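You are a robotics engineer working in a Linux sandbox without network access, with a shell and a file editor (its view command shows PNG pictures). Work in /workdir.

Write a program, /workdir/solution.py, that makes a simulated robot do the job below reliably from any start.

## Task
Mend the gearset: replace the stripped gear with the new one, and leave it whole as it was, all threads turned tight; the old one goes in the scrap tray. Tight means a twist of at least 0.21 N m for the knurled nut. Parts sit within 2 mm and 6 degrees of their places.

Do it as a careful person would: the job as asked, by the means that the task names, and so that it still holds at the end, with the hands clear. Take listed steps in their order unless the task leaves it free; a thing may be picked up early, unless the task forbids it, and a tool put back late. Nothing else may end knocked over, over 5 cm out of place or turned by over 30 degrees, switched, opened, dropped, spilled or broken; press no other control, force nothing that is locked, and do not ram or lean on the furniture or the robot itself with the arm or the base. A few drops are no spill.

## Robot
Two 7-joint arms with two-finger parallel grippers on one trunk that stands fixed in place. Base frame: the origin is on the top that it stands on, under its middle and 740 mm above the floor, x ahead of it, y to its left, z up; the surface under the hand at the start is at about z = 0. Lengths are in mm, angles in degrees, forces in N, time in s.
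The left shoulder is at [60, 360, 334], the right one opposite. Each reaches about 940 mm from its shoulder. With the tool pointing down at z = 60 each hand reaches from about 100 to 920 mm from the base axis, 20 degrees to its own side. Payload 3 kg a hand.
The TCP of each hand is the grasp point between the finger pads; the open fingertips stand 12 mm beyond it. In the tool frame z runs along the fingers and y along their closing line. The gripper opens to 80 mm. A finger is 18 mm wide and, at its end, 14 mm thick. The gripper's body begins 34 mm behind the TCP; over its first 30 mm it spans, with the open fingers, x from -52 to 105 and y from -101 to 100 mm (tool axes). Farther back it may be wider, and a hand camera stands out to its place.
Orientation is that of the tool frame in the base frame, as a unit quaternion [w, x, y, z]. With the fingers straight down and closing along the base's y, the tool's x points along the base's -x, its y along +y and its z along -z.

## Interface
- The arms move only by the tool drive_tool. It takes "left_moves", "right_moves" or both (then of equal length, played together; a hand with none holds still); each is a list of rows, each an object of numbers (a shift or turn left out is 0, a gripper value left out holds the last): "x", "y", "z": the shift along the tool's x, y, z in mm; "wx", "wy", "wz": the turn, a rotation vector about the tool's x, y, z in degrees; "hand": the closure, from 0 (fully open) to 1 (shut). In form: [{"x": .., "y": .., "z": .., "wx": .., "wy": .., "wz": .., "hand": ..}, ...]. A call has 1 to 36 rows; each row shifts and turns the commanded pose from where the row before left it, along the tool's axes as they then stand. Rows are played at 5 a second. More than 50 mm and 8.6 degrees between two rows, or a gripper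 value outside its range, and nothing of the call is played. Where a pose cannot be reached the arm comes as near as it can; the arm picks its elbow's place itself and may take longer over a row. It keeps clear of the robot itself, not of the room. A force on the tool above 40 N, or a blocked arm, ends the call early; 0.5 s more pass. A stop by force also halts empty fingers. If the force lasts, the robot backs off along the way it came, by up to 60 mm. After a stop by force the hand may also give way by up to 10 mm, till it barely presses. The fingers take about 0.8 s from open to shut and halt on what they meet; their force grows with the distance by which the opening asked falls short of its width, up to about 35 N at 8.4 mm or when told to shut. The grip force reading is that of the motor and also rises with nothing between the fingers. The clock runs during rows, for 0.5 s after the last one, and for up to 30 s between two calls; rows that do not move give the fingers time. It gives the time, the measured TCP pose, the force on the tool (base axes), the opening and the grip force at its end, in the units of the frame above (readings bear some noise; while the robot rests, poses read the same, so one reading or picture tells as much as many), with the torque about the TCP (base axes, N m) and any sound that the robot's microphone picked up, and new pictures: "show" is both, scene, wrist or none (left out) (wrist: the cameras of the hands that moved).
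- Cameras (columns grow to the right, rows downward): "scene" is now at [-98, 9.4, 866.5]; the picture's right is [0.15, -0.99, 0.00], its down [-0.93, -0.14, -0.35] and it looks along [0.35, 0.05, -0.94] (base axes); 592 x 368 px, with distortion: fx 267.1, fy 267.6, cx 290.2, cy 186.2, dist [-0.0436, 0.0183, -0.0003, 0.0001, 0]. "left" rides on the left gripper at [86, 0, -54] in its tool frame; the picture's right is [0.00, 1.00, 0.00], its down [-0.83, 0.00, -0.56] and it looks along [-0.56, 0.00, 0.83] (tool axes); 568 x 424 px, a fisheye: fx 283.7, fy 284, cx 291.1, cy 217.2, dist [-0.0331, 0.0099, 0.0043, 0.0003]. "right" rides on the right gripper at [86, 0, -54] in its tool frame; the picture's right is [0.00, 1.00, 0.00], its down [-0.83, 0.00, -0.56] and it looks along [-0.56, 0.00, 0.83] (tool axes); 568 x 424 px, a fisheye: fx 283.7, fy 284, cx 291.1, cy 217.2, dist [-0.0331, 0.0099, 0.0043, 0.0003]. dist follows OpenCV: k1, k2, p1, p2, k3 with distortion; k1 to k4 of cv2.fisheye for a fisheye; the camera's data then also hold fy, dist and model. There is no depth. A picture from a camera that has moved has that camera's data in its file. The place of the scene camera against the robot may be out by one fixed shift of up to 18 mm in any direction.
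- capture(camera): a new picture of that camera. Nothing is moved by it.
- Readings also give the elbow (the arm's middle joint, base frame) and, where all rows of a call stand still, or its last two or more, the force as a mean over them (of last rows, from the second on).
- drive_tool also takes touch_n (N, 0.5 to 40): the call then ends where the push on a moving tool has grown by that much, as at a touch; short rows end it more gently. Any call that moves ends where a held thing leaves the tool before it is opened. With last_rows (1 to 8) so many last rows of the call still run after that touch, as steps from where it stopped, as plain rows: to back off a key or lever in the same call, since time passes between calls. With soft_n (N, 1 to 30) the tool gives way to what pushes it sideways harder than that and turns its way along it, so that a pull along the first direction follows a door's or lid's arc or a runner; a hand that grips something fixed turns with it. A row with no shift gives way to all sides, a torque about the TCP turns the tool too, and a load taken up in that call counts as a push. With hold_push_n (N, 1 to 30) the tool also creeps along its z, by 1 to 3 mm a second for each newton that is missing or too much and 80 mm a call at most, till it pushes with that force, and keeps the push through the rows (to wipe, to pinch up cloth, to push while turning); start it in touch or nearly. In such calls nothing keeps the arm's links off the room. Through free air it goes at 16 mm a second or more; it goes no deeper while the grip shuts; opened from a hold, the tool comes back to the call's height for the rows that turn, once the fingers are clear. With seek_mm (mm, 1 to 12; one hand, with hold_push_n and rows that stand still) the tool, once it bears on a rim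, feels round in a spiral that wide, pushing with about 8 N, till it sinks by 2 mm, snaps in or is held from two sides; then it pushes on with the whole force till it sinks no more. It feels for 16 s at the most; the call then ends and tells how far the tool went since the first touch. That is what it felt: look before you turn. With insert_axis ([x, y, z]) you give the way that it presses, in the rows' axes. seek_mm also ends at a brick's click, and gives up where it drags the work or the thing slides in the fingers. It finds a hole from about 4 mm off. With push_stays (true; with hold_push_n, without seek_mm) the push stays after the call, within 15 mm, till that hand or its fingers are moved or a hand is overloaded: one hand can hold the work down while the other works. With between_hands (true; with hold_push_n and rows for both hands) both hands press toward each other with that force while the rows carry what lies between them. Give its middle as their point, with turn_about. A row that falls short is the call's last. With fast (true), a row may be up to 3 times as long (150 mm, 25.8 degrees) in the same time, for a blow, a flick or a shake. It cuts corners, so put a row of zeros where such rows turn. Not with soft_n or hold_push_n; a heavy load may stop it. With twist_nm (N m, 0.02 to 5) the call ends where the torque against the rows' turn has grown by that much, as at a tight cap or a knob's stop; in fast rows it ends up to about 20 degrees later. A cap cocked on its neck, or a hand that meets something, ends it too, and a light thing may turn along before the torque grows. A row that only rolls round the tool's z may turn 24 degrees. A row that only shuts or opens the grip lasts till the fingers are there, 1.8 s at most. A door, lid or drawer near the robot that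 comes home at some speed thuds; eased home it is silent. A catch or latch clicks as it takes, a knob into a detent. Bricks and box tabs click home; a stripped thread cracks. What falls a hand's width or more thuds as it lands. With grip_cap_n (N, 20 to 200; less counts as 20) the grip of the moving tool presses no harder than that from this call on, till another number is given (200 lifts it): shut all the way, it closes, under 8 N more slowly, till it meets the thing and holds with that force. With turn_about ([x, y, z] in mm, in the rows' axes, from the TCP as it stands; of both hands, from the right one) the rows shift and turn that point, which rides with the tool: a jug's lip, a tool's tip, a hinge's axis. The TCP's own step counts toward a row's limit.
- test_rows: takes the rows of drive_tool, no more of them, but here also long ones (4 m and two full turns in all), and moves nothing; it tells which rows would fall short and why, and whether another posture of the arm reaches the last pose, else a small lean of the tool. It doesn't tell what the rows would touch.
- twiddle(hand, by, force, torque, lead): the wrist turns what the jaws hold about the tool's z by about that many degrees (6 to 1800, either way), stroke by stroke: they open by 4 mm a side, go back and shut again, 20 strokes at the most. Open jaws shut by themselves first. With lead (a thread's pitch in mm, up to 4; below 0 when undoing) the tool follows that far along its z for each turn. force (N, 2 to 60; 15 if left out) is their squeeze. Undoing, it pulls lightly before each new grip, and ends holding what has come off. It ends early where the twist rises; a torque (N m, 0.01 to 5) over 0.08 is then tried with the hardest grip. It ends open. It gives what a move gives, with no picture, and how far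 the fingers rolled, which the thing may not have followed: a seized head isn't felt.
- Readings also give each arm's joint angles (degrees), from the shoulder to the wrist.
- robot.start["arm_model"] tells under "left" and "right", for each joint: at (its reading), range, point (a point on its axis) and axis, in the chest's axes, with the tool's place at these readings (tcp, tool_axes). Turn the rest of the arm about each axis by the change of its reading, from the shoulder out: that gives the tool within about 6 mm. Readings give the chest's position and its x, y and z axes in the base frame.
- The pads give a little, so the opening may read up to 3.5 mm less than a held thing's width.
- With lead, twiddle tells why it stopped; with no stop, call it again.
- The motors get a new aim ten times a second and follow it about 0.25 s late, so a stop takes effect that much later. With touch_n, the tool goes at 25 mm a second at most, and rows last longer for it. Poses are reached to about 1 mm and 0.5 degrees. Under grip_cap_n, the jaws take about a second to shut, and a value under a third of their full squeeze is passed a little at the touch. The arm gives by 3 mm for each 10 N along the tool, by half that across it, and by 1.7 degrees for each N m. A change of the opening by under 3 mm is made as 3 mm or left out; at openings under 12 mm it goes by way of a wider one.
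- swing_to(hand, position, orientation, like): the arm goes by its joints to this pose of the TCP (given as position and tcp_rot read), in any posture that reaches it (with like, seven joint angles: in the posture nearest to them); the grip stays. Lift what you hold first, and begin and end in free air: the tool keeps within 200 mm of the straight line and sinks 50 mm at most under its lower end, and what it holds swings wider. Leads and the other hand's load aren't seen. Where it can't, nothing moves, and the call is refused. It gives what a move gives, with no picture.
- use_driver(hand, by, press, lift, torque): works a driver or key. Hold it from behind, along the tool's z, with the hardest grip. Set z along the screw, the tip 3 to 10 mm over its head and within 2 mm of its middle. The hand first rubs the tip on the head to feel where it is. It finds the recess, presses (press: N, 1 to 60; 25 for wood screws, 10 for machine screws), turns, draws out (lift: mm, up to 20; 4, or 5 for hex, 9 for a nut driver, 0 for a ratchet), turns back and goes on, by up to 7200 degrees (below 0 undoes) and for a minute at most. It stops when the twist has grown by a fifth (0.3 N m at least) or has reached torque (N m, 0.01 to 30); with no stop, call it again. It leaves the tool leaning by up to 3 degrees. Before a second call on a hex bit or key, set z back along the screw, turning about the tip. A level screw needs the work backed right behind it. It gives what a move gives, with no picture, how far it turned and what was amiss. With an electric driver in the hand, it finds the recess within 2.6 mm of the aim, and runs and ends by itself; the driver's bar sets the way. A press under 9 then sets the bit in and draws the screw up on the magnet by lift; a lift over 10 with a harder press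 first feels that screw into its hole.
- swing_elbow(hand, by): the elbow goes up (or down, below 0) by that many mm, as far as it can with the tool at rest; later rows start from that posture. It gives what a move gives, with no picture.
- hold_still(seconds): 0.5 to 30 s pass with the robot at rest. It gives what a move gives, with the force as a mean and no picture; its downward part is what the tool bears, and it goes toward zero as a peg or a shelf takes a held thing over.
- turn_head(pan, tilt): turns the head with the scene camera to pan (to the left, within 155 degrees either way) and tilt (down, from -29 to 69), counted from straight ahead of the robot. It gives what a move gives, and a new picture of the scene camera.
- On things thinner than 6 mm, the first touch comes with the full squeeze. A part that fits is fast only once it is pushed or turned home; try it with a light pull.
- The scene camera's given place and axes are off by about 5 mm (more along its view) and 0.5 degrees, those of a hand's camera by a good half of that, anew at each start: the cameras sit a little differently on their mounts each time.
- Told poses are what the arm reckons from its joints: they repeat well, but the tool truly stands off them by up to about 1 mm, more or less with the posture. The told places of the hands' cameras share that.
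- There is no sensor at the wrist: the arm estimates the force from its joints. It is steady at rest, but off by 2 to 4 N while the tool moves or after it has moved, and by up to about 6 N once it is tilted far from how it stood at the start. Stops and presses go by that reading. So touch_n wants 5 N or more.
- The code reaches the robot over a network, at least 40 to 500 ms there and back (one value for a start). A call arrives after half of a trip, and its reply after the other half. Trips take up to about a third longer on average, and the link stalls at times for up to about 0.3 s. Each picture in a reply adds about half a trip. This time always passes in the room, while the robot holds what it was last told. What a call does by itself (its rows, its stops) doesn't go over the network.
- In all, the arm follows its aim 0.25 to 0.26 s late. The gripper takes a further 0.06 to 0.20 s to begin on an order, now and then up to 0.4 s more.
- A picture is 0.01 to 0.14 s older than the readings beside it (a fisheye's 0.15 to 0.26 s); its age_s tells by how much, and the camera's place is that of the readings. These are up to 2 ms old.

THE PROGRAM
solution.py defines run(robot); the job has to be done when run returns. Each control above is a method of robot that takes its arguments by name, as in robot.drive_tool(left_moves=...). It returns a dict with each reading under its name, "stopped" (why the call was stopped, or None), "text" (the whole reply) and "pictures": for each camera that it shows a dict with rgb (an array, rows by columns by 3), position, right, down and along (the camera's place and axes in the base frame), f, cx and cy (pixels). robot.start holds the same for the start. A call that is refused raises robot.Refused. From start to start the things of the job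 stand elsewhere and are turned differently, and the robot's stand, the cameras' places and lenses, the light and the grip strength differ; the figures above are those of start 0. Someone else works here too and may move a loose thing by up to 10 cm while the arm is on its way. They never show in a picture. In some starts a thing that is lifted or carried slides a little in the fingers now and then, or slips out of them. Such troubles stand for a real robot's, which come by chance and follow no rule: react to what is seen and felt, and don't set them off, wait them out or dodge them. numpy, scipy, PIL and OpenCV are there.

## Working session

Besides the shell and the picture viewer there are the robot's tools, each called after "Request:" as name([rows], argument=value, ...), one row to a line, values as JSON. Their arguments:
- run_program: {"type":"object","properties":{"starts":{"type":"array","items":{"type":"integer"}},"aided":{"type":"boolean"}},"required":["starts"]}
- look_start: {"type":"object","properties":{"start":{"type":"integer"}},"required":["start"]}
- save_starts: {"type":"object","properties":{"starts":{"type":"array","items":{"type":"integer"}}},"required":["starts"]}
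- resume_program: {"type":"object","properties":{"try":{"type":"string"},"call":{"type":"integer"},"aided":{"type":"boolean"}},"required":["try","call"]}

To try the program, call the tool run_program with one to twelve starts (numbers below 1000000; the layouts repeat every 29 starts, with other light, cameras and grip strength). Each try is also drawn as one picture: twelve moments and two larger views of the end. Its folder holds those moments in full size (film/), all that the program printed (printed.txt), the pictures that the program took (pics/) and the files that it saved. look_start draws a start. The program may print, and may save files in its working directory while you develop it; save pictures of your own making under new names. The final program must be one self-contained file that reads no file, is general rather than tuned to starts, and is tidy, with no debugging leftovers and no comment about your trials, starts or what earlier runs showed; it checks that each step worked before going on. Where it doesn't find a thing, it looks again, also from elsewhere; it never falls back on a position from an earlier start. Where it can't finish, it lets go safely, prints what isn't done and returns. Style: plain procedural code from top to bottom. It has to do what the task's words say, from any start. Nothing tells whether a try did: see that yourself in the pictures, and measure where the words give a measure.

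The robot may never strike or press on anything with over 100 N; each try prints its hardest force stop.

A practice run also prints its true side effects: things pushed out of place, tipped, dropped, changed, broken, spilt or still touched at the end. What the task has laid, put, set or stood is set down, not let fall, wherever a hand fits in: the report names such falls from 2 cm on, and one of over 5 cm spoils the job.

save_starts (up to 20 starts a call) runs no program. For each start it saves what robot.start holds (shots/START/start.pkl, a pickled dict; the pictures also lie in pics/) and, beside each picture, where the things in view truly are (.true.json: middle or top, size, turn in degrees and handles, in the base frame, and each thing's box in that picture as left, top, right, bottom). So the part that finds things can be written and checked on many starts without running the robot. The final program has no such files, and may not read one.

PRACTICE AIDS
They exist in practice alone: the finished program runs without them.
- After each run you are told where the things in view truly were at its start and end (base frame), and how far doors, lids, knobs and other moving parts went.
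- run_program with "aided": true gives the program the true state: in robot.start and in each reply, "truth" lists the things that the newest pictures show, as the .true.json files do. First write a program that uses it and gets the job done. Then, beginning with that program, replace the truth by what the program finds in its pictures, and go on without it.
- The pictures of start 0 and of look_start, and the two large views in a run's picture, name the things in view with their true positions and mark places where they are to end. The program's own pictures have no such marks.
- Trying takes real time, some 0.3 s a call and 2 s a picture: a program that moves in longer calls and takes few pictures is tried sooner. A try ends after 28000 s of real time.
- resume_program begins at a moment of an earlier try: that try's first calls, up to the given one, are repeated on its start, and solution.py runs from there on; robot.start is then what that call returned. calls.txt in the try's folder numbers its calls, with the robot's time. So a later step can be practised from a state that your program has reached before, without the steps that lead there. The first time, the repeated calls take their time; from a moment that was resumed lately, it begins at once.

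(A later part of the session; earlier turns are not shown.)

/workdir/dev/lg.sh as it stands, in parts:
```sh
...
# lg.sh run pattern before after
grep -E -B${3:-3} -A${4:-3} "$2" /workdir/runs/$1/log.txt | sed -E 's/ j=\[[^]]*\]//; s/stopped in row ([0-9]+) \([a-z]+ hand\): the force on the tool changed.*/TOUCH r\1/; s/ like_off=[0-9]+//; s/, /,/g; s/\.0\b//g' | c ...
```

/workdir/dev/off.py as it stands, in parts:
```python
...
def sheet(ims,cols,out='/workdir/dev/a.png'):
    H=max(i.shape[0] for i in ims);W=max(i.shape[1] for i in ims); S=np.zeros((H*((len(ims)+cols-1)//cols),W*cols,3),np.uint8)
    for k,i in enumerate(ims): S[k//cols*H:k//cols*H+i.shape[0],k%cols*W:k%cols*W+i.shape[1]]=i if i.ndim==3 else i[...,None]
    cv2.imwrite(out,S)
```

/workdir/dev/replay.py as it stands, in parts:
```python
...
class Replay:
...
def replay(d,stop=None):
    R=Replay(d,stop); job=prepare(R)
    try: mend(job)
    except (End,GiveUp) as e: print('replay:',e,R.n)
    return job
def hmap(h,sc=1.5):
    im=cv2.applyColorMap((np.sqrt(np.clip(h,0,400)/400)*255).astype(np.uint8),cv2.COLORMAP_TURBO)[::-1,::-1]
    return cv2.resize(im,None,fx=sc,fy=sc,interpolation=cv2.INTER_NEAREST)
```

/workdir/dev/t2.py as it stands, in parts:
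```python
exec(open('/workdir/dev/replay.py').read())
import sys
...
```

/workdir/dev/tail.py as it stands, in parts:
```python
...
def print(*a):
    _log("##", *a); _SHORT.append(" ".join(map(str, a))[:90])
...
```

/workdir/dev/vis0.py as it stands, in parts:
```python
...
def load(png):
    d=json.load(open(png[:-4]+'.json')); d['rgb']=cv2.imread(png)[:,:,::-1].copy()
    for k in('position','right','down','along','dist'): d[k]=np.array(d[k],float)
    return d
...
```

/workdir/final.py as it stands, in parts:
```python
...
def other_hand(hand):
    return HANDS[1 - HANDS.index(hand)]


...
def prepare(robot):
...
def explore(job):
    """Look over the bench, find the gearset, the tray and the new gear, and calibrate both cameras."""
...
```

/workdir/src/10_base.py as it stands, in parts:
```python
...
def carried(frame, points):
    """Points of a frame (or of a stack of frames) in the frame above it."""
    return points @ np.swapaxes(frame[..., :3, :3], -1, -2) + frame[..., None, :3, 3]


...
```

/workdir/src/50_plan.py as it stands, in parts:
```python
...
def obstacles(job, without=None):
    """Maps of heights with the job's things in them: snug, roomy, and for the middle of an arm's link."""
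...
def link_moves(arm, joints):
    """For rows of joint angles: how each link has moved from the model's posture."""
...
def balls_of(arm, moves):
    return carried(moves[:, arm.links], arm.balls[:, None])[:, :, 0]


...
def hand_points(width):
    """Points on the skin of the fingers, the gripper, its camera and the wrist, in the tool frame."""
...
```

```bash
cd /workdir && for s in 1 12 13; do echo == $s; grep -E "> rank|REFUSED|##|test_rows" runs/016_start$s/log.txt | tail -8 | cut -c1-170; done; echo == 6;  grep -E "> rank|REFUSED|##|test_rows|inspect|measure_hold" runs/016_start6/log.txt | sed -n '/new gear/,$p' | head -30 | cut -c1-190; echo == 10; grep -E "> rank|REFUSED|##|test_rows|inspect|tray" runs/016_start10/log.txt | sed -n '17,42p' | cut -c1-190
```

```text
== 1
   > rank left 14400->368 cost 67 at [321.0, -30.0, 17.0] j=[51.0, 18.0, 4.0, 139.0, 14.0, 30.0, 42.0]
   > rank left 336->27 cost 102 at [321.0, -30.0, 16.0] j=[51.0, 18.0, 4.0, 139.0, 14.0, 30.0, 42.0]
   > rank right 336->27 cost 90 at [321.0, -30.0, 16.0] j=[48.0, 13.0, 2.0, 146.0, 11.0, 29.0, 26.0]
   > rank right 1728->369 cost 8 at [119.0, 151.0, 20.0] j=[51.0, 16.0, 30.0, 138.0, -36.0, 24.0, -112.0]
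   > rank left 336->78 cost 79 at [144.0, -212.0, 16.0] j=[75.0, 28.0, 6.0, 124.0, 15.0, 24.0, -76.0]
   > rank right 336->12 cost 174 at [144.0, -212.0, 16.0] j=[63.0, -1.0, 0.0, 169.0, -4.0, 51.0, -1.0]
222 swing_to REFUSED it found no way there; nothing moved
## Not done: no hand gets at the new gear
== 12
   > rank left 1728->591 cost 34 at [160.0, 38.0, 18.0] j=[35.0, -9.0, 42.0, 167.0, 18.0, 21.0, -135.0]
   > rank left 336->3 cost 115 at [40.0, -208.0, 16.0] j=[29.0, 49.0, 55.0, 134.0, 7.0, -0.0, 98.0]
   > rank right 336->0 
199 swing_to REFUSED it found no way there; nothing moved
200 swing_to REFUSED it found no way there; nothing moved
201 swing_to REFUSED it found no way there; nothing moved
202 swing_to REFUSED it found no way there; nothing moved
## Not done: no hand gets at the new gear
== 13
   > rank left 48->78 cost 67 at [195.0, 11.0, 96.0] j=[69.0, -10.0, 0.0, 161.0, -0.0, 29.0, 9.0]
   > rank right 14400->469 cost 90 at [580.0, -169.0, 17.0] j=[20.0, 26.0, -0.0, 126.0, 0.0, 28.0, -100.0]
   > rank left 48->21 cost 83 at [158.0, 10.0, 78.0] j=[74.0, -11.0, 0.0, 163.0, 0.0, 28.0, -106.0]
   > rank right 48->21 cost 15 at [158.0, 10.0, 78.0] j=[75.0, -8.0, -0.0, 159.0, 0.0, 29.0, -105.0]
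   > rank right 1728->392 cost 13 at [198.0, 227.0, 18.0] j=[77.0, 27.0, 0.0, 116.0, 0.0, 37.0, -88.0]
   > rank right 336->3 cost 153 at [36.0, -88.0, 16.0] j=[119.0, -3.0, -27.0, 170.0, -138.0, 20.0, -19.0]
   > rank left 336->10 cost 136 at [36.0, -88.0, 16.0] j=[79.0, 25.0, 4.0, 126.0, 29.0, 62.0, 24.0]
## Not done: no hand gets at the new gear
== 6
## Setback: the new gear is not where it was
   > rank left 108->97 cost 11 at [196.0, -254.0, 111.0] j=[38.0, 41.0, 40.0, 106.0, -15.0, 47.0, 82.0]
   > rank right 108->9 cost 107 at [210.0, -245.0, 232.0] j=[2.0, -46.0, 36.0, 167.0, 21.0, 86.0, -16.0]
   > rank left 108->97 cost 12 at [196.0, -254.0, 111.0] j=[38.0, 41.0, 40.0, 106.0, -15.0, 47.0, 82.0]
   > rank right 108->9 cost 107 at [210.0, -245.0, 232.0] j=[2.0, -46.0, 36.0, 167.0, 21.0, 86.0, -16.0]
   > inspect new gear at [192.0, -256.0, 0.0] False None true ([257.0, -307.0, 7.0], -111.0, 0)
   > rank left 108->144 cost 3 at [271.0, -286.0, 109.0] j=[72.0, 39.0, 0.0, 96.0, -0.0, 45.0, -48.0]
   > rank right 108->36 cost 77 at [286.0, -306.0, 113.0] j=[10.0, -9.0, -0.0, 166.0, 6.0, 52.0, 5.0]
   > rank left 108->144 cost 7 at [236.0, -292.0, 109.0] j=[45.0, 44.0, 34.0, 96.0, -31.0, 49.0, 63.0]
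   > rank right 108->36 cost 77 at [286.0, -306.0, 113.0] j=[10.0, -9.0, -0.0, 166.0, 6.0, 52.0, 5.0]
   > inspect new gear at [256.0, -307.0, 0.0] False None true ([257.0, -307.0, 7.0], -111.0, 0)
   > rank left 108->142 cost 5 at [271.0, -288.0, 109.0] j=[72.0, 39.0, 0.0, 96.0, -0.0, 45.0, -48.0]
   > rank right 108->35 cost 77 at [286.0, -307.0, 113.0] j=[10.0, -9.0, -0.0, 166.0, 6.0, 52.0, 5.0]
   > rank left 108->142 cost 5 at [271.0, -288.0, 109.0] j=[72.0, 39.0, 0.0, 96.0, -0.0, 45.0, -48.0]
   > rank right 108->35 cost 109 at [354.0, -309.0, 212.0] j=[40.0, -41.0, -37.0, 170.0, -31.0, 49.0, -148.0]
   > inspect new gear at [256.0, -308.0, 0.0] False None true ([257.0, -307.0, 7.0], -111.0, 0)
   > rank left 108->147 cost 4 at [340.0, -189.0, 129.0] j=[63.0, 27.0, 0.0, 113.0, -0.0, 40.0, 33.0]
   > rank right 108->129 cost 54 at [360.0, -204.0, 137.0] j=[30.0, -7.0, -0.0, 158.0, -11.0, 42.0, -21.0]
   > rank left 108->147 cost 10 at [346.0, -224.0, 129.0] j=[96.0, 39.0, -36.0, 103.0, 30.0, 48.0, 106.0]
   > rank right 108->129 cost 52 at [360.0, -204.0, 137.0] j=[30.0, -7.0, -0.0, 158.0, -11.0, 42.0, -21.0]
   > inspect new gear at [361.0, -204.0, 20.0] False None true ([257.0, -307.0, 7.0], -111.0, 0)
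   > rank left 108->299 cost 4 at [221.0, -51.0, 169.0] j=[69.0, -1.0, 0.0, 148.0, 0.0, 33.0, 99.0]
   > rank right 108->280 cost 39 at [243.0, -40.0, 177.0] j=[60.0, -7.0, -0.0, 151.0, 0.0, 52.0, 0.0]
   > rank left 108->299 cost 2 at [234.0, -17.0, 169.0] j=[65.0, -5.0, 0.0, 153.0, 0.0, 32.0, 5.0]
   > rank right 108->280 cost 42 at [260.0, -15.0, 173.0] j=[60.0, -8.0, -0.0, 156.0, -0.0, 33.0, -180.0]
   > inspect new gear at [244.0, -40.0, 60.0] False None true ([257.0, -307.0, 7.0], -111.0, 0)
   > rank left 108->145 cost 1 at [342.0, 37.0, 121.0] j=[49.0, 4.0, 0.0, 151.0, 0.0, 25.0, 19.0]
   > rank right 108->157 cost 34 at [336.0, 8.0, 125.0] j=[53.0, 8.0, -0.0, 145.0, 0.0, 27.0, 23.0]
   > rank left 108->145 cost 18 at [336.0, 4.0, 119.0] j=[63.0, 9.0, -5.0, 143.0, -52.0, 38.0, -47.0]
   > rank right 108->157 cost 49 at [336.0, 37.0, 125.0] j=[67.0, 13.0, -5.0, 137.0, -47.0, 41.0, -49.0]
== 10
   > rank right 48->27 cost 48 at [208.0, -40.0, 79.0] j=[65.0, -13.0, -0.0, 164.0, 0.0, 28.0, -115.0]
   > rank left 1728->0 
   > rank left 14400->532 cost 48 at [120.0, -10.0, 14.0] j=[40.0, 10.0, 36.0, 159.0, -23.0, 14.0, -53.0]
   > rank left 336->45 cost 44 at [121.0, -10.0, 13.0] j=[40.0, 10.0, 35.0, 159.0, -23.0, 14.0, -53.0]
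   > rank right 336->40 cost 38 at [121.0, -10.0, 13.0] j=[38.0, 7.0, 36.0, 163.0, -21.0, 12.0, 65.0]
193 swing_to REFUSED it found no way there; nothing moved
194 swing_to REFUSED it found no way there; nothing moved
195 swing_to REFUSED it found no way there; nothing moved
196 swing_to REFUSED it found no way there; nothing moved
199 swing_to REFUSED it found no way there; nothing moved
202 swing_to REFUSED it found no way there; nothing moved
203 swing_to REFUSED it found no way there; nothing moved
204 swing_to REFUSED it found no way there; nothing moved
205 swing_to REFUSED it found no way there; nothing moved
206 swing_to REFUSED it found no way there; nothing moved
209 swing_to REFUSED it found no way there; nothing moved
212 swing_to REFUSED it found no way there; nothing moved
213 swing_to REFUSED it found no way there; nothing moved
   > rank left 1728->0 
   > rank left 14400->492 cost 35 at [120.0, -10.0, 14.0] j=[40.0, 10.0, 36.0, 159.0, -23.0, 14.0, -53.0]
   > rank left 336->48 cost 44 at [120.0, -11.0, 13.0] j=[40.0, 10.0, 35.0, 159.0, -23.0, 14.0, -53.0]
   > rank right 336->41 cost 38 at [120.0, -11.0, 13.0] j=[38.0, 7.0, 37.0, 163.0, -20.0, 12.0, 65.0]
231 swing_to REFUSED it found no way there; nothing moved
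232 swing_to REFUSED it found no way there; nothing moved
233 swing_to REFUSED it found no way there; nothing moved
234 swing_to REFUSED it found no way there; nothing moved
```

```bash
cd /workdir && grep -E "best_fit new|##|inspect|measure_hold" runs/016_start6/log.txt | head -44 | tail -40 | cut -c1-150 | awk 'NR<12 || NR>24'; for s in 0 1 2 4 5 8 9 11; do echo $s $(grep -E "best_fit (new|nut|sle|ret|str|tray)" runs/016_start$s/log.txt | sed -E 's/.*best_fit ([a-z]{3}).* m=([0-9.]+).*/\1\2/' | tr '\n' ' '); done
```

```text
   > best_fit new gear m=0.81 [256.1, -306.9, 0.4] yaw -65.7 tilt 0.2 true ([257.0, -307.0, 7.0], -111.0, 0)
   > best_fit new gear m=0.81 [256.1, -306.9, 0.3] yaw -65.8 tilt 0.0 true ([257.0, -307.0, 7.0], -111.0, 0)
   > best_fit new gear m=0.82 [256.1, -306.9, 0.3] yaw -65.8 tilt 0.0 true ([257.0, -307.0, 7.0], -111.0, 0)
   > inspect new gear at [192.0, -256.0, 0.0] False None true ([257.0, -307.0, 7.0], -111.0, 0)
   > best_fit new gear m=0.46 [367.9, -221.7, 24.6] yaw -175.4 tilt 86.0 true ([257.0, -307.0, 7.0], -111.0, 0)
   > best_fit new gear m=0.47 [367.0, -221.7, 23.6] yaw -175.4 tilt 85.9 true ([257.0, -307.0, 7.0], -111.0, 0)
   > inspect new gear at [256.0, -307.0, 0.0] False None true ([257.0, -307.0, 7.0], -111.0, 0)
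   > best_fit new gear m=0.70 [359.8, -205.4, 19.9] yaw -121.6 tilt 63.8 true ([257.0, -307.0, 7.0], -111.0, 0)
   > best_fit new gear m=0.71 [360.7, -203.9, 19.8] yaw -122.1 tilt 63.8 true ([257.0, -307.0, 7.0], -111.0, 0)
   > inspect new gear at [256.0, -308.0, 0.0] False None true ([257.0, -307.0, 7.0], -111.0, 0)
   > best_fit new gear m=0.46 [253.3, -307.8, 2.5] yaw 144.3 tilt 21.8 true ([257.0, -307.0, 7.0], -111.0, 0)
   > best_fit new gear m=0.86 [257.1, -306.7, 2.4] yaw -5.5 tilt 1.4 true ([257.0, -307.0, 7.0], -111.0, 0)
   > best_fit new gear m=0.86 [257.2, -307.0, 0.2] yaw -5.6 tilt 0.0 true ([257.0, -307.0, 7.0], -111.0, 0)
   > best_fit new gear m=0.86 [257.2, -307.0, 0.2] yaw -5.6 tilt 0.0 true ([257.0, -307.0, 7.0], -111.0, 0)
   > inspect new gear at [252.0, -308.0, 0.0] True [257.2, -307.0, 0.2] yaw -5.6 tilt 0.0 true ([257.0, -307.0, 7.0], -111.0, 0)
   > best_fit new gear m=0.78 [256.9, -307.3, 0.1] yaw -5.7 tilt 0.0 true ([257.0, -307.0, 7.0], -111.0, 0)
   > best_fit new gear m=0.79 [256.9, -307.3, 0.1] yaw -5.7 tilt 0.0 true ([257.0, -307.0, 7.0], -111.0, 0)
   > best_fit new gear m=0.78 [120.3, 69.9, -0.1] yaw 22.1 tilt 0.0 true ([120.0, 70.0, 7.0], -82.0, 0)
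   > best_fit new gear m=0.78 [120.3, 69.9, -0.2] yaw 22.1 tilt 0.0 true ([120.0, 70.0, 7.0], -82.0, 0)
   > best_fit new gear m=0.73 [120.5, 70.7, -0.4] yaw 22.5 tilt 0.0 true ([120.0, 70.0, 7.0], -82.0, 0)
   > best_fit new gear m=0.73 [120.5, 70.7, -0.4] yaw 22.5 tilt 0.0 true ([120.0, 70.0, 7.0], -82.0, 0)
   > best_fit new gear m=0.73 [140.3, 90.3, -0.2] yaw 37.3 tilt 0.0 true ([140.0, 89.0, 7.0], -68.0, 0)
   > best_fit new gear m=0.73 [140.3, 90.4, -0.3] yaw 37.3 tilt 0.0 true ([140.0, 89.0, 7.0], -68.0, 0)
   > best_fit new gear m=0.73 [140.3, 90.5, -0.5] yaw 37.3 tilt 0.1 true ([140.0, 89.0, 7.0], -68.0, 0)
   > best_fit new gear m=0.74 [140.3, 90.6, -0.5] yaw 37.3 tilt 0.1 true ([140.0, 89.0, 7.0], -68.0, 0)
   > best_fit new gear m=0.73 [139.9, 89.7, -0.2] yaw 37.6 tilt 0.0 true ([140.0, 89.0, 7.0], -67.0, 0)
   > best_fit new gear m=0.74 [139.9, 89.7, -0.3] yaw 37.6 tilt 0.0 true ([140.0, 89.0, 7.0], -67.0, 0)
0 tra0.45 nut0.55 nut0.56 sle0.46 sle0.75 ret0.62 ret0.62 ret0.68 ret0.68 str0.41 tra0.64 str0.41 new0.34 new0.41 new0.80 new0.80 new0.66 new0.66 new0.63 new0.64 new0.73 new0.73 new0.67 new0.68 ret0.61 ret0.61 ret0.55 ret0.55 sle0.77 sle0.45 nut0.53 nut0.56
1 tra0.62 nut0.54 nut0.52 sle0.44 sle0.63 ret0.65 ret0.65 ret0.65 ret0.65 str0.28 str0.37 str0.38 tra0.38 str0.31
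2 tra0.58 nut0.49 nut0.49 sle0.43 sle0.60 ret0.62 ret0.63 ret0.72 ret0.72 str0.38 tra0.50 str0.41 new0.61 new0.61 new0.64 new0.65 new0.67 new0.68 new0.68 new0.68 ret0.65 ret0.65 ret0.62 ret0.63 sle0.65 sle0.52 nut0.52 nut0.57
4 tra0.55 nut0.55 nut0.54 sle0.44 sle0.73 ret0.56 ret0.56 ret0.62 ret0.62 str0.40 tra0.49 str0.42 new0.38 new0.75 new0.82 new0.82 new0.74 new0.74 new0.71 new0.71 ret0.59 ret0.59 ret0.57 ret0.57 sle0.71 sle0.44 nut0.55 nut0.58
5 tra0.64 nut0.50 nut0.49 sle0.34 sle0.62 ret0.53 ret0.53 ret0.53 ret0.53 str0.37 tra0.60 str0.40 new0.76 new0.76 new0.68 new0.69 ret0.66 ret0.67 ret0.64 ret0.64 sle0.70 sle0.47 nut0.51 nut0.55
8 tra0.67 nut0.53 nut0.57 sle0.44 sle0.71 ret0.57 ret0.58 ret0.71 ret0.71 str0.38 tra0.47 str0.45 new0.67 new0.68 new0.72 new0.72 ret0.72 ret0.72 ret0.63 ret0.64 sle0.69 sle0.48 nut0.50 nut0.55
9 tra0.50 nut0.54 nut0.45 sle0.49 sle0.64 ret0.62 ret0.63 ret0.70 ret0.70 str0.42 tra0.58 str0.43 new0.71 new0.71 new0.71 new0.72 ret0.70 ret0.70 ret0.70 ret0.70 ret0.70 ret0.70 ret0.16 ret0.16 ret0.65 ret0.65 ret0.55 ret0.55 sle0.70 sle0.46 nut0.48 nut0.56
11 tra0.66 nut0.55 nut0.58 sle0.50 sle0.73 ret0.62 ret0.62 ret0.64 ret0.64 str0.42 tra0.55 str0.45 new0.70 new0.71 new0.73 new0.73 ret0.65 ret0.65 ret0.61 ret0.61 sle0.70 sle0.48 nut0.56 nut0.54
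```

```bash
cd /workdir && grep -E "> rank|REFUSED|##|test_rows" runs/016_start6/log.txt | tail -12 | cut -c1-150; cat > dev/moved.py <<'E'
import pickle,sys,numpy as np
for d in sys.argv[1:]:
    rec=pickle.load(open(f'/workdir/runs/{d}/rec.pkl','rb')); last={}; out=[]
    for i,(n,k,r) in enumerate(rec['calls'],1):
        if isinstance(r,tuple): continue
        for t in r.get('truth') or []:
            nm=t['name']
            if nm in('knurled nut','spacer sleeve','retainer plate','stripped gear','planet gear','scrap'): continue
            c=np.array(t.get('centre',t.get('top')))
            if nm=='new gear' and (c[2]>9 or nm in last and last[nm][1][2]>9): last[nm]=(i,c); continue
            if nm in last and np.linalg.norm(c-last[nm][1])>2.5: out.append(f"{nm} {last[nm][0]}-{i} t={r['time_s']:.0f} {last[nm][1]}->{c}")
            last[nm]=(i,c)
    print(d,'; '.join(out[:4]))
E
python dev/moved.py $(ls runs | grep -E "^01[46]")
```

```text
   > rank right 336->218 cost 48 at [140.0, 90.0, 13.0] j=[42.0, 20.0, 33.0, 144.0, -29.0, 22.0, 11.0]
   > rank right 14400->406 cost 45 at [120.0, 30.0, 14.0] j=[41.0, 12.0, 34.0, 156.0, -25.0, 16.0, -81.0]
   > rank left 336->134 cost 89 at [140.0, 90.0, 16.0] j=[71.0, 6.0, 0.0, 157.0, 7.0, 47.0, 4.0]
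   > rank right 336->218 cost 48 at [140.0, 90.0, 13.0] j=[42.0, 20.0, 33.0, 144.0, -29.0, 22.0, 11.0]
   > rank right 14400->407 cost 45 at [121.0, 30.0, 13.0] j=[41.0, 12.0, 34.0, 156.0, -25.0, 16.0, -81.0]
   > rank left 336->136 cost 89 at [140.0, 90.0, 16.0] j=[71.0, 6.0, 0.0, 157.0, 7.0, 47.0, 4.0]
   > rank right 336->218 cost 48 at [140.0, 90.0, 13.0] j=[42.0, 20.0, 33.0, 144.0, -29.0, 22.0, 11.0]
   > rank right 14400->404 cost 45 at [120.0, 30.0, 14.0] j=[41.0, 12.0, 34.0, 156.0, -25.0, 16.0, -81.0]
   > rank left 336->136 cost 89 at [140.0, 90.0, 16.0] j=[71.0, 6.0, 0.0, 157.0, 8.0, 47.0, 5.0]
   > rank right 336->218 cost 48 at [140.0, 90.0, 13.0] j=[42.0, 20.0, 33.0, 144.0, -29.0, 22.0, 11.0]
   > rank right 14400->404 cost 45 at [120.0, 30.0, 14.0] j=[41.0, 12.0, 34.0, 156.0, -25.0, 16.0, -81.0]
## Not done: the new gear could not be brought to its place
014_start0 
014_start19 
014_start3 
014_start7 
016_start0 new gear 204-205 t=358 [ 113. -166.    7.]->[ 110. -165.    7.]
016_start1 
016_start10 
016_start11 
016_start12 
016_start13 gear leaflet 147-148 t=282 [375. -13. 133.]->[366. -15. 133.]; gear leaflet 148-149 t=284 [366. -15. 133.]->[363. -15. 133.]; gear leaflet 165-166 t=312 [363. -15. 133.]->[360. -16. 133.]; gear leaflet 167-168 t=315 [360. -16. 133.]->[355. -16. 133.]
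016_start2 
016_start4 
016_start5 
016_start6 new gear 221-223 t=356 [ 194. -254.    7.]->[ 257. -307.    7.]
016_start8 
016_start9 gear leaflet 169-170 t=294 [ 520. -168.  133.]->[ 527. -159.  133.]; gear leaflet 219-220 t=373 [ 527. -159.  133.]->[ 530. -157.  133.]
```

```bash
cd /workdir && cp -r src dev/src016 && cat > dev/t3.py <<'E'
exec(open('/workdir/dev/replay.py').read())
import sys
ims=[]
for d in sys.argv[1:]:
    R=Replay(d); job=prepare(R)
    explore(job); print(d,R.n)
    rob=job.robot; job.robot=None; pickle.dump(job,open(f'/workdir/dev/job_{d}.pkl','wb'))
    h=obstacles(job).snug
    im=hmap(h[:330,60:620],1.1).copy(); cv2.putText(im,d,(5,15),0,.5,(255,255,255)); ims.append(im)
E
(python dev/t3.py 016_start13 016_start10 016_start6 & python dev/t3.py 016_start9 016_start1 016_start12; wait); cat > dev/t4.py <<'E'
exec(open('/workdir/dev/replay.py').read())
import sys
ims=[]
for d in sys.argv[1:]:
    job=pickle.load(open(f'/workdir/dev/job_{d}.pkl','rb'))
    h=obstacles(job).snug
    im=hmap(h[:330,60:620],1.1).copy(); cv2.putText(im,d,(5,15),0,.5,(255,255,255)); ims.append(im)
sheet(ims,2)
E
python dev/t4.py 016_start13 016_start10 016_start6 016_start9 016_start1 016_start12
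```

```text
016_start9 43
016_start1 43
016_start12 42
016_start13 45
016_start10 42
016_start6 43
```

View /workdir/dev/a.png

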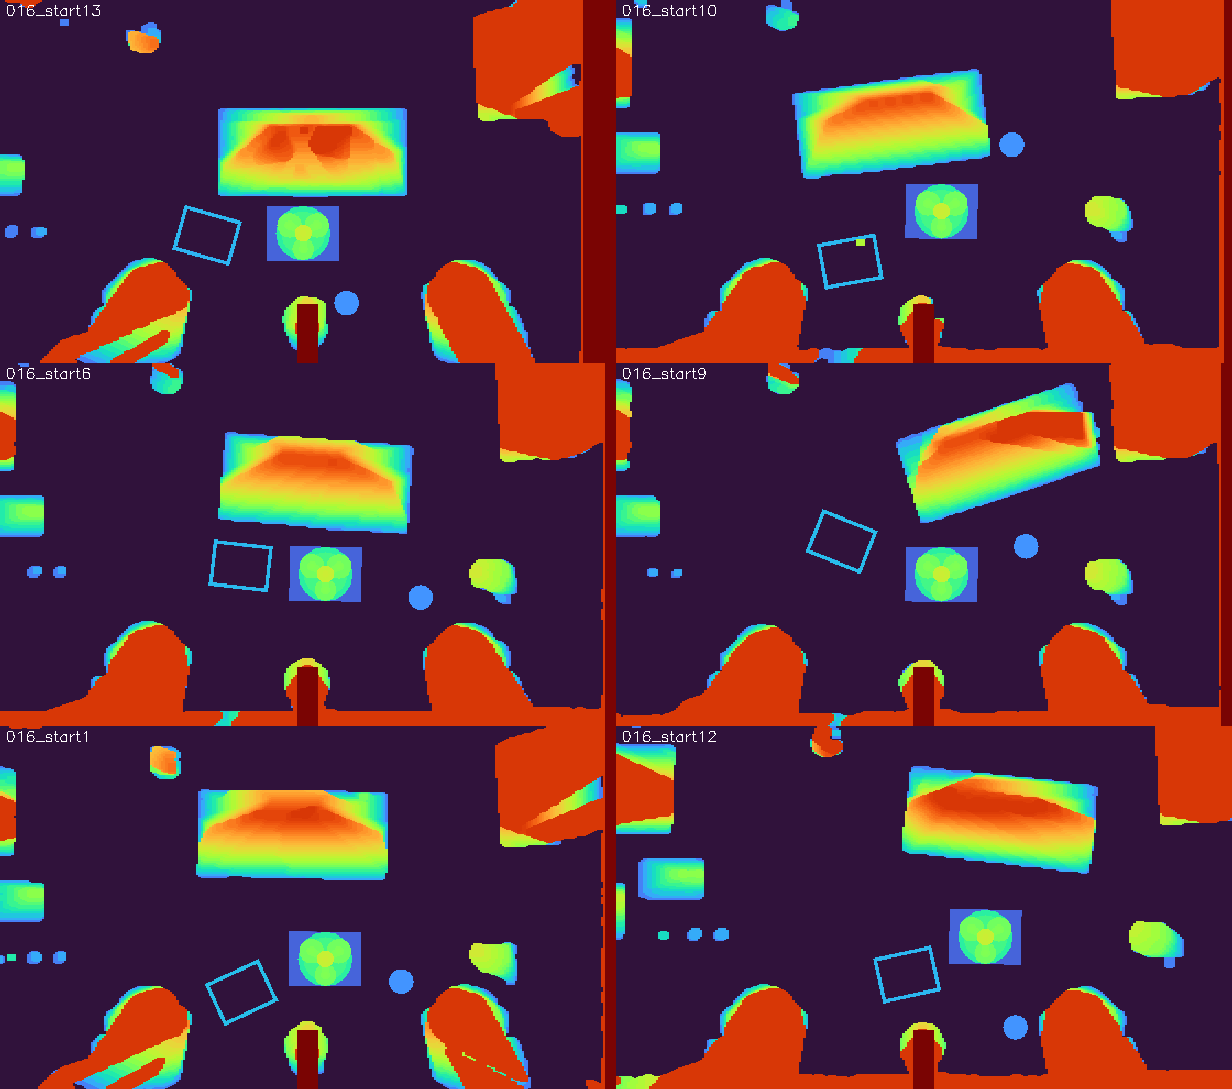

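```bash
cd /workdir && cat > dev/t2.py <<'E'
exec(open('/workdir/dev/replay.py').read())
import sys
rows=[]
for d in sys.argv[1:]:
    R=Replay(d); job=prepare(R); now=R.start
    for i,(n,k,r) in enumerate(R.calls,1):
        if n=='swing_to':
            h=k['hand']; o=other_hand(h); j=np.array(k['like']) if isinstance(r,tuple) else np.array(r[h+'_joint angles'])
            mv=link_moves(job.arms[h],j[None]); b=balls_of(job.arms[h],mv)[0]; ob=balls_of(job.arms[o],link_moves(job.arms[o],np.array([now[o+'_joint angles']])))[0]
            skin=carried(mv[0,6]@job.arms[h].tool,hand_points(40))
            D=np.linalg.norm(b[5:,None]-ob[None],axis=2).min(); S=np.linalg.norm(skin[:,None]-ob[None],axis=2).min()
            M=np.linalg.norm(b[3:,:2],axis=1); sm=np.linalg.norm(skin[:,:2],axis=1).min()
            own=np.linalg.norm(b[5:,None]-b[None,:3],axis=2).min(); col=np.linalg.norm((skin-job.arms[o].point[0])[:,:2],axis=1).min()
            rows.append((isinstance(r,tuple),d[-7:],i,h[0],np.round(k['position']).astype(int),j.round().astype(int),round(D),round(S),round(col),round(M.min()),int(M.argmin()+3),round(sm),round(own),np.abs(j-now[h+'_joint angles']).max().round()))
        if not isinstance(r,tuple) and 'left_position' in r: now=r
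seen=set()
print('run call hand pos joints | ball-other skin-other skin-col | mast ball idx skin | own | move')
for r in sorted(rows,key=lambda r:(r[0],r[9])):
    key=(r[0],tuple(r[4][:2]//15),r[4][2]//100,tuple(r[5][:3]//20))
    if (r[0] or r[6]<150 or r[9]<100 or r[12]<165) and key not in seen: seen.add(key); print('REF' if r[0] else 'ok ',*r[1:6],'|',*r[6:9],'|',*r[9:12],'|',*r[12:])
E
python dev/t2.py $(ls runs | grep -E "^016") | sed 's/  */ /g' | head -60
```

```text
run call hand pos joints | ball-other skin-other skin-col | mast ball idx skin | own | move
ok _start6 276 l [ 346 -224 129] [100 40 -40 103 34 50 104] | 229 224 222 | 88 3 310 | 255 70.0
ok start10 150 l [140 -90 154] [ 70 3 10 146 -1 31 81] | 221 125 179 | 91 7 79 | 185 46.0
ok start10 151 l [140 -90 74] [ 78 16 1 145 -1 19 80] | 224 162 179 | 92 7 80 | 186 13.0
ok _start6 152 l [ 140 -110 153] [ 78 6 2 142 0 32 81] | 204 110 161 | 95 7 98 | 192 47.0
ok _start2 204 l [ 80 -80 117] [ 31 17 52 140 -1 42 -134] | 188 124 162 | 96 7 75 | 195 93.0
ok _start6 153 l [ 140 -110 73] [ 78 18 2 141 -2 21 82] | 206 151 161 | 97 7 98 | 193 12.0
ok _start6 280 l [ 345 -224 169] [103 38 -45 102 32 54 104] | 233 218 221 | 97 3 309 | 255 5.0
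ok start12 197 l [163 38 208] [ 38 -31 39 164 28 45 -143] | 350 247 309 | 118 7 113 | 148 24.0
ok start10 250 l [120 -10 74] [ 38 10 37 159 -25 14 -51] | 293 233 269 | 119 9 69 | 158 1.0
ok start10 185 l [120 -10 74] [ 40 10 35 159 -24 14 -52] | 292 233 268 | 120 9 70 | 158 58.0
ok start13 196 r [158 10 154] [ 73 -8 2 159 0 29 -105] | 303 206 261 | 121 8 105 | 158 30.0
ok start13 28 l [185 0 171] [ 69 -9 6 156 -22 39 -58] | 284 221 272 | 124 7 96 | 164 114.0
ok start12 187 l [160 38 118] [ 37 -9 40 167 17 21 -134] | 347 260 308 | 131 7 111 | 142 41.0
ok _start1 27 r [182 -31 171] [ 71 -14 3 161 -22 39 -58] | 309 241 299 | 132 9 105 | 154 115.0
ok _start0 199 r [ 108 -168 76] [123 4 -48 164 8 54 -1] | 355 353 381 | 135 8 69 | 148 26.0
ok _start4 27 l [183 52 171] [110 -22 -40 163 -42 46 -46] | 331 262 319 | 135 9 108 | 150 129.0
ok start13 47 r [195 11 155] [ 66 -6 4 157 1 29 54] | 316 219 271 | 143 8 83 | 162 20.0
ok _start6 220 l [ 191 -256 324] [ 74 14 4 101 -1 65 -108] | 148 92 96 | 145 6 239 | 257 5.0
ok _start0 198 r [ 108 -168 159] [117 -22 -48 164 -11 72 17] | 344 325 382 | 163 10 68 | 147 123.0
ok _start1 23 r [212 -13 207] [ 68 -17 -1 158 -1 39 -173] | 346 253 315 | 166 8 118 | 160 179.0
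ok _start2 194 l [168 54 118] [ 99 -10 -33 169 -16 20 -114] | 366 277 326 | 177 10 125 | 138 37.0
ok _start0 242 r [241 -90 155] [ 26 -21 36 169 24 31 -20] | 426 337 397 | 192 8 153 | 139 36.0
ok _start8 196 l [138 140 126] [ 62 -14 0 169 19 53 16] | 418 336 386 | 194 7 101 | 139 6.0
ok _start8 195 l [138 140 153] [ 62 -19 -1 168 17 59 18] | 418 330 386 | 197 7 101 | 140 128.0
ok _start8 206 l [141 138 166] [ 59 -21 1 167 17 62 18] | 419 328 386 | 199 7 104 | 142 9.0
ok start10 27 r [252 -41 172] [ 56 -13 3 161 2 32 -92] | 388 327 376 | 201 8 200 | 155 88.0
ok _start6 223 l [ 192 -256 74] [ 48 41 32 107 -32 41 1] | 143 114 98 | 202 3 239 | 248 109.0
ok start12 153 l [260 30 73] [ 60 8 -1 158 1 13 28] | 382 305 336 | 203 7 172 | 160 16.0
ok _start0 23 l [257 31 207] [ 61 -16 -2 157 -1 39 -180] | 384 288 345 | 204 7 161 | 162 180.0
ok start12 152 l [260 30 154] [ 61 -8 -2 159 -1 29 30] | 380 287 336 | 205 7 172 | 159 34.0
ok start12 161 l [260 30 157] [ 59 -8 0 159 0 29 28] | 382 288 337 | 205 7 173 | 159 17.0
ok _start5 27 r [256 -43 172] [ 57 -13 2 160 1 32 -93] | 394 334 379 | 205 8 204 | 155 87.0
ok _start6 323 r [ 275 -321 163] [-34 -29 38 169 33 68 5] | 605 598 652 | 217 4 359 | 138 55.0
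ok _start0 234 r [240 -90 73] [ 21 3 33 169 -11 9 4] | 427 351 395 | 228 8 152 | 139 67.0
ok _start6 337 r [ 257 -307 166] [-24 -24 49 164 8 72 -21] | 557 525 578 | 228 4 301 | 149 28.0
ok start12 23 r [278 -81 256] [ 53 -29 -1 159 0 49 -188] | 447 344 400 | 236 8 187 | 158 182.0
ok _start4 151 r [300 -50 154] [ 47 -7 5 158 1 29 -128] | 421 331 380 | 237 8 248 | 161 16.0
ok _start2 271 l [299 51 155] [ 48 -7 5 158 2 29 -84] | 422 376 420 | 238 7 237 | 161 16.0
ok _start4 285 r [298 -50 155] [ 51 -7 1 158 1 29 52] | 421 331 379 | 238 8 190 | 160 17.0
ok _start2 158 l [300 50 74] [ 53 9 0 157 1 14 -8] | 422 341 379 | 239 7 203 | 162 15.0
ok _start4 286 r [298 -50 73] [ 50 9 2 157 -1 14 53] | 422 347 380 | 239 8 190 | 162 16.0
ok _start1 159 l [300 50 154] [ 50 -6 2 158 1 29 52] | 423 333 381 | 240 7 193 | 161 18.0
ok _start2 157 l [300 50 153] [ 53 -6 -1 158 0 29 -8] | 422 326 380 | 240 7 204 | 161 18.0
ok _start4 143 r [300 -50 73] [ 50 9 2 157 -2 14 -126] | 422 347 380 | 241 8 249 | 162 16.0
ok _start5 185 l [236 149 155] [ 50 -18 -1 166 1 50 -176] | 459 368 422 | 245 7 179 | 144 67.0
ok _start8 228 l [400 170 77] [ 68 10 -33 157 22 16 70] | 518 503 518 | 252 3 337 | 163 36.0
ok _start0 256 r [ 339 -149 77] [ 81 5 -39 164 16 12 71] | 491 455 470 | 257 4 263 | 148 39.0
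ok start12 27 r [ 275 -159 165] [ -7 -21 40 163 45 61 26] | 532 450 503 | 259 4 256 | 151 214.0
ok _start4 233 r [ 320 -130 156] [ 1 -19 47 165 27 32 -37] | 458 404 460 | 260 8 241 | 147 46.0
ok _start0 168 r [ 340 -150 158] [ -1 -18 43 164 24 32 -130] | 481 467 516 | 266 4 318 | 148 52.0
ok start12 170 l [360 110 77] [ 39 8 1 157 -1 14 10] | 485 418 455 | 272 3 294 | 162 27.0
ok _start6 190 l [265 151 155] [ 41 -14 2 162 6 52 8] | 474 396 444 | 278 7 220 | 153 118.0
ok _start6 204 l [265 152 203] [ 40 -22 4 160 6 62 8] | 483 391 445 | 279 7 220 | 157 8.0
ok _start6 208 l [265 152 244] [ 39 -27 4 157 6 69 9] | 493 389 445 | 280 7 221 | 162 8.0
ok start11 184 l [213 193 127] [ 40 -14 0 168 15 54 13] | 500 429 472 | 289 7 211 | 139 6.0
ok _start8 178 l [400 170 77] [ 28 8 0 157 0 15 59] | 541 508 526 | 294 3 324 | 162 16.0
ok start12 178 l [359 110 154] [ 38 -7 2 158 0 29 10] | 481 405 455 | 299 3 292 | 160 15.0
ok _start4 225 r [ 320 -131 73] [ 1 6 36 164 -17 11 -6] | 500 418 461 | 299 4 242 | 147 52.0
ok _start8 186 l [399 170 154] [ 28 -7 1 158 0 29 59] | 538 483 525 | 303 3 322 | 160 15.0
```

```bash
cd /workdir && python dev/t2.py $(ls runs | grep -E "^016") | sed 's/  */ /g' | grep REF | head -24; sed -n '/^18[5-9] /,/^200 /p' runs/016_start10/log.txt | grep -v "   >" | cut -c1-130; python - <<'E'
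import pickle,numpy as np
rec=pickle.load(open('/workdir/runs/016_start10/rec.pkl','rb'))
print(rec['start']['arm_model']['right'])
E
```

```text
REF start12 201 l [ 40 -208 76] [ 59 31 32 126 77 18 48] | 168 151 91 | 98 6 89 | 219 85.0
REF start12 199 l [ 40 -208 208] [ 12 33 76 138 12 13 105] | 161 68 91 | 100 7 89 | 200 105.0
REF start12 202 l [ 40 -208 400] [ 56 -9 28 125 51 52 92] | 212 78 91 | 101 7 89 | 221 93.0
REF start10 261 r [120 -10 73] [ 80 5 0 163 0 11 50] | 1 46 274 | 115 8 53 | 149 91.0
REF start10 395 r [120 -10 401] [ 80 -37 0 143 0 74 -130] | 208 74 274 | 115 8 70 | 189 129.0
REF start10 205 r [121 -10 380] [ 80 -37 0 146 0 71 -130] | 195 72 274 | 116 8 71 | 184 130.0
REF start10 231 r [120 -11 73] [ 38 7 37 163 -20 12 65] | 1 46 274 | 120 9 53 | 151 91.0
REF _start6 206 l [ 192 -256 74] [ 78 35 0 109 0 36 -50] | 144 137 113 | 123 3 217 | 246 58.0
REF _start6 202 l [ 192 -256 164] [ 78 26 0 109 0 45 -20] | 140 47 98 | 137 5 239 | 246 52.0
REF _start6 205 l [ 192 -256 203] [ 78 22 0 108 0 50 -20] | 142 48 98 | 140 5 239 | 247 52.0
REF _start1 222 l [ 144 -212 76] [ 70 30 8 118 27 37 63] | 59 163 104 | 151 5 168 | 232 68.0
REF start10 239 r [ 470 -360 400] [ 0 -7 0 114 0 103 0] | 504 453 743 | 328 4 534 | 239 77.0
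185 swing l t=326 p=[119.7, -10.5, 73.8] w=50.8 F=[2.0, 0.0, -1.0] j=[39, 9, 35, 159, -23, 14, -52] like_off=0 in=[1.0, 0.0, 6.0]/
187 drive l t=328 p=[119.5, -10.3, 27.3] w=50.8 F=[-0.0, -0.0, 2.0] j=[53, 19, 17, 154, -43, 8, -36] in=[1.0, 0.0, 6.0]/0 {'touch_
188 drive l t=331 p=[120.3, -10.7, 13.2] w=50.8 F=[0.0, -0.0, 1.0] j=[57, 22, 13, 153, -47, 7, -33] in=[1.0, -0.0, 6.0]/0 {'touch_
189 drive l t=332 p=[120.3, -10.7, 13.2] w=68.8 F=[0.0, -0.0, 1.0] j=[57, 22, 13, 153, -47, 7, -33]  
190 drive l t=334 p=[119.8, -10.2, 73.8] w=68.8 F=[-0.0, 0.0, -1.0] j=[39, 9, 36, 159, -24, 14, -51]  
191 drive l t=335 p=[119.7, -10.3, 73.6] w=68.8 F=[-0.0, 0.0, -1.0] j=[39, 9, 35, 159, -24, 14, -51] {'show': 'wrist'} 
192 drive r t=337 p=[470.3, -359.9, 399.9] w=69.8 F=[-1.0, 1.0, -1.0] j=[1, -6, 0, 113, 0, 103, 0]  
193 swing_to REFUSED it found no way there; nothing moved
194 swing_to REFUSED it found no way there; nothing moved
195 swing_to REFUSED it found no way there; nothing moved
196 swing_to REFUSED it found no way there; nothing moved
197 swing r t=343 p=[120.7, -10.0, 399.8] w=69.8 F=[-0.0, -0.0, -0.0] j=[77, -37, 2, 143, 1, 73, 49] like_off=3  
198 swing r t=346 p=[469.6, -360.8, 399.9] w=69.8 F=[-1.0, 2.0, -0.0] j=[3, -6, -3, 113, 0, 102, 0] like_off=3  
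199 swing_to REFUSED it found no way there; nothing moved
200 swing r t=350 p=[120.9, -10.5, 380.2] w=69.8 F=[-0.0, 0.0, -1.0] j=[77, -36, 2, 146, 1, 70, 49] like_off=3  
{'at': [0.2, -21.86, 4.31, 139.73, 1.89, 62.13, 3.29], 'range': [[-164.0, 164.0], [-99.0, 99.0], [-164.0, 164.0], [6.0, 174.0], [-164.0, 164.0], [-33.0, 179.0], [-209.0, 119.0]], 'point': [[60.0, -360.0, 0.0], [60.0, -360.0, 0.0], [-57.7, -360.4, 293.3], [18.7, -353.9, 323.9], [395.8, -329.3, 217.0], [395.8, -329.3, 217.0], [483.5, -324.0, 110.0]], 'axis': [[0.0, 0.0, 1.0], [-0.0035, 1.0, 0.0], [-0.3724, -0.0013, 0.9281], [-0.0732, 0.9969, -0.028], [0.8821, 0.0516, -0.4682], [-0.0579, 0.9983, 0.0011], [-0.0009, 0.0011, -1.0]], 'slides': [False, False, False, False, False, False, False], 'tcp': [483.4, -323.9, 10.0], 'tool_axes': [[-1.0, -0.0005, 0.0009], [-0.0005, 1.0, 0.0011], [-0.0009, 0.0011, -1.0]]}
```

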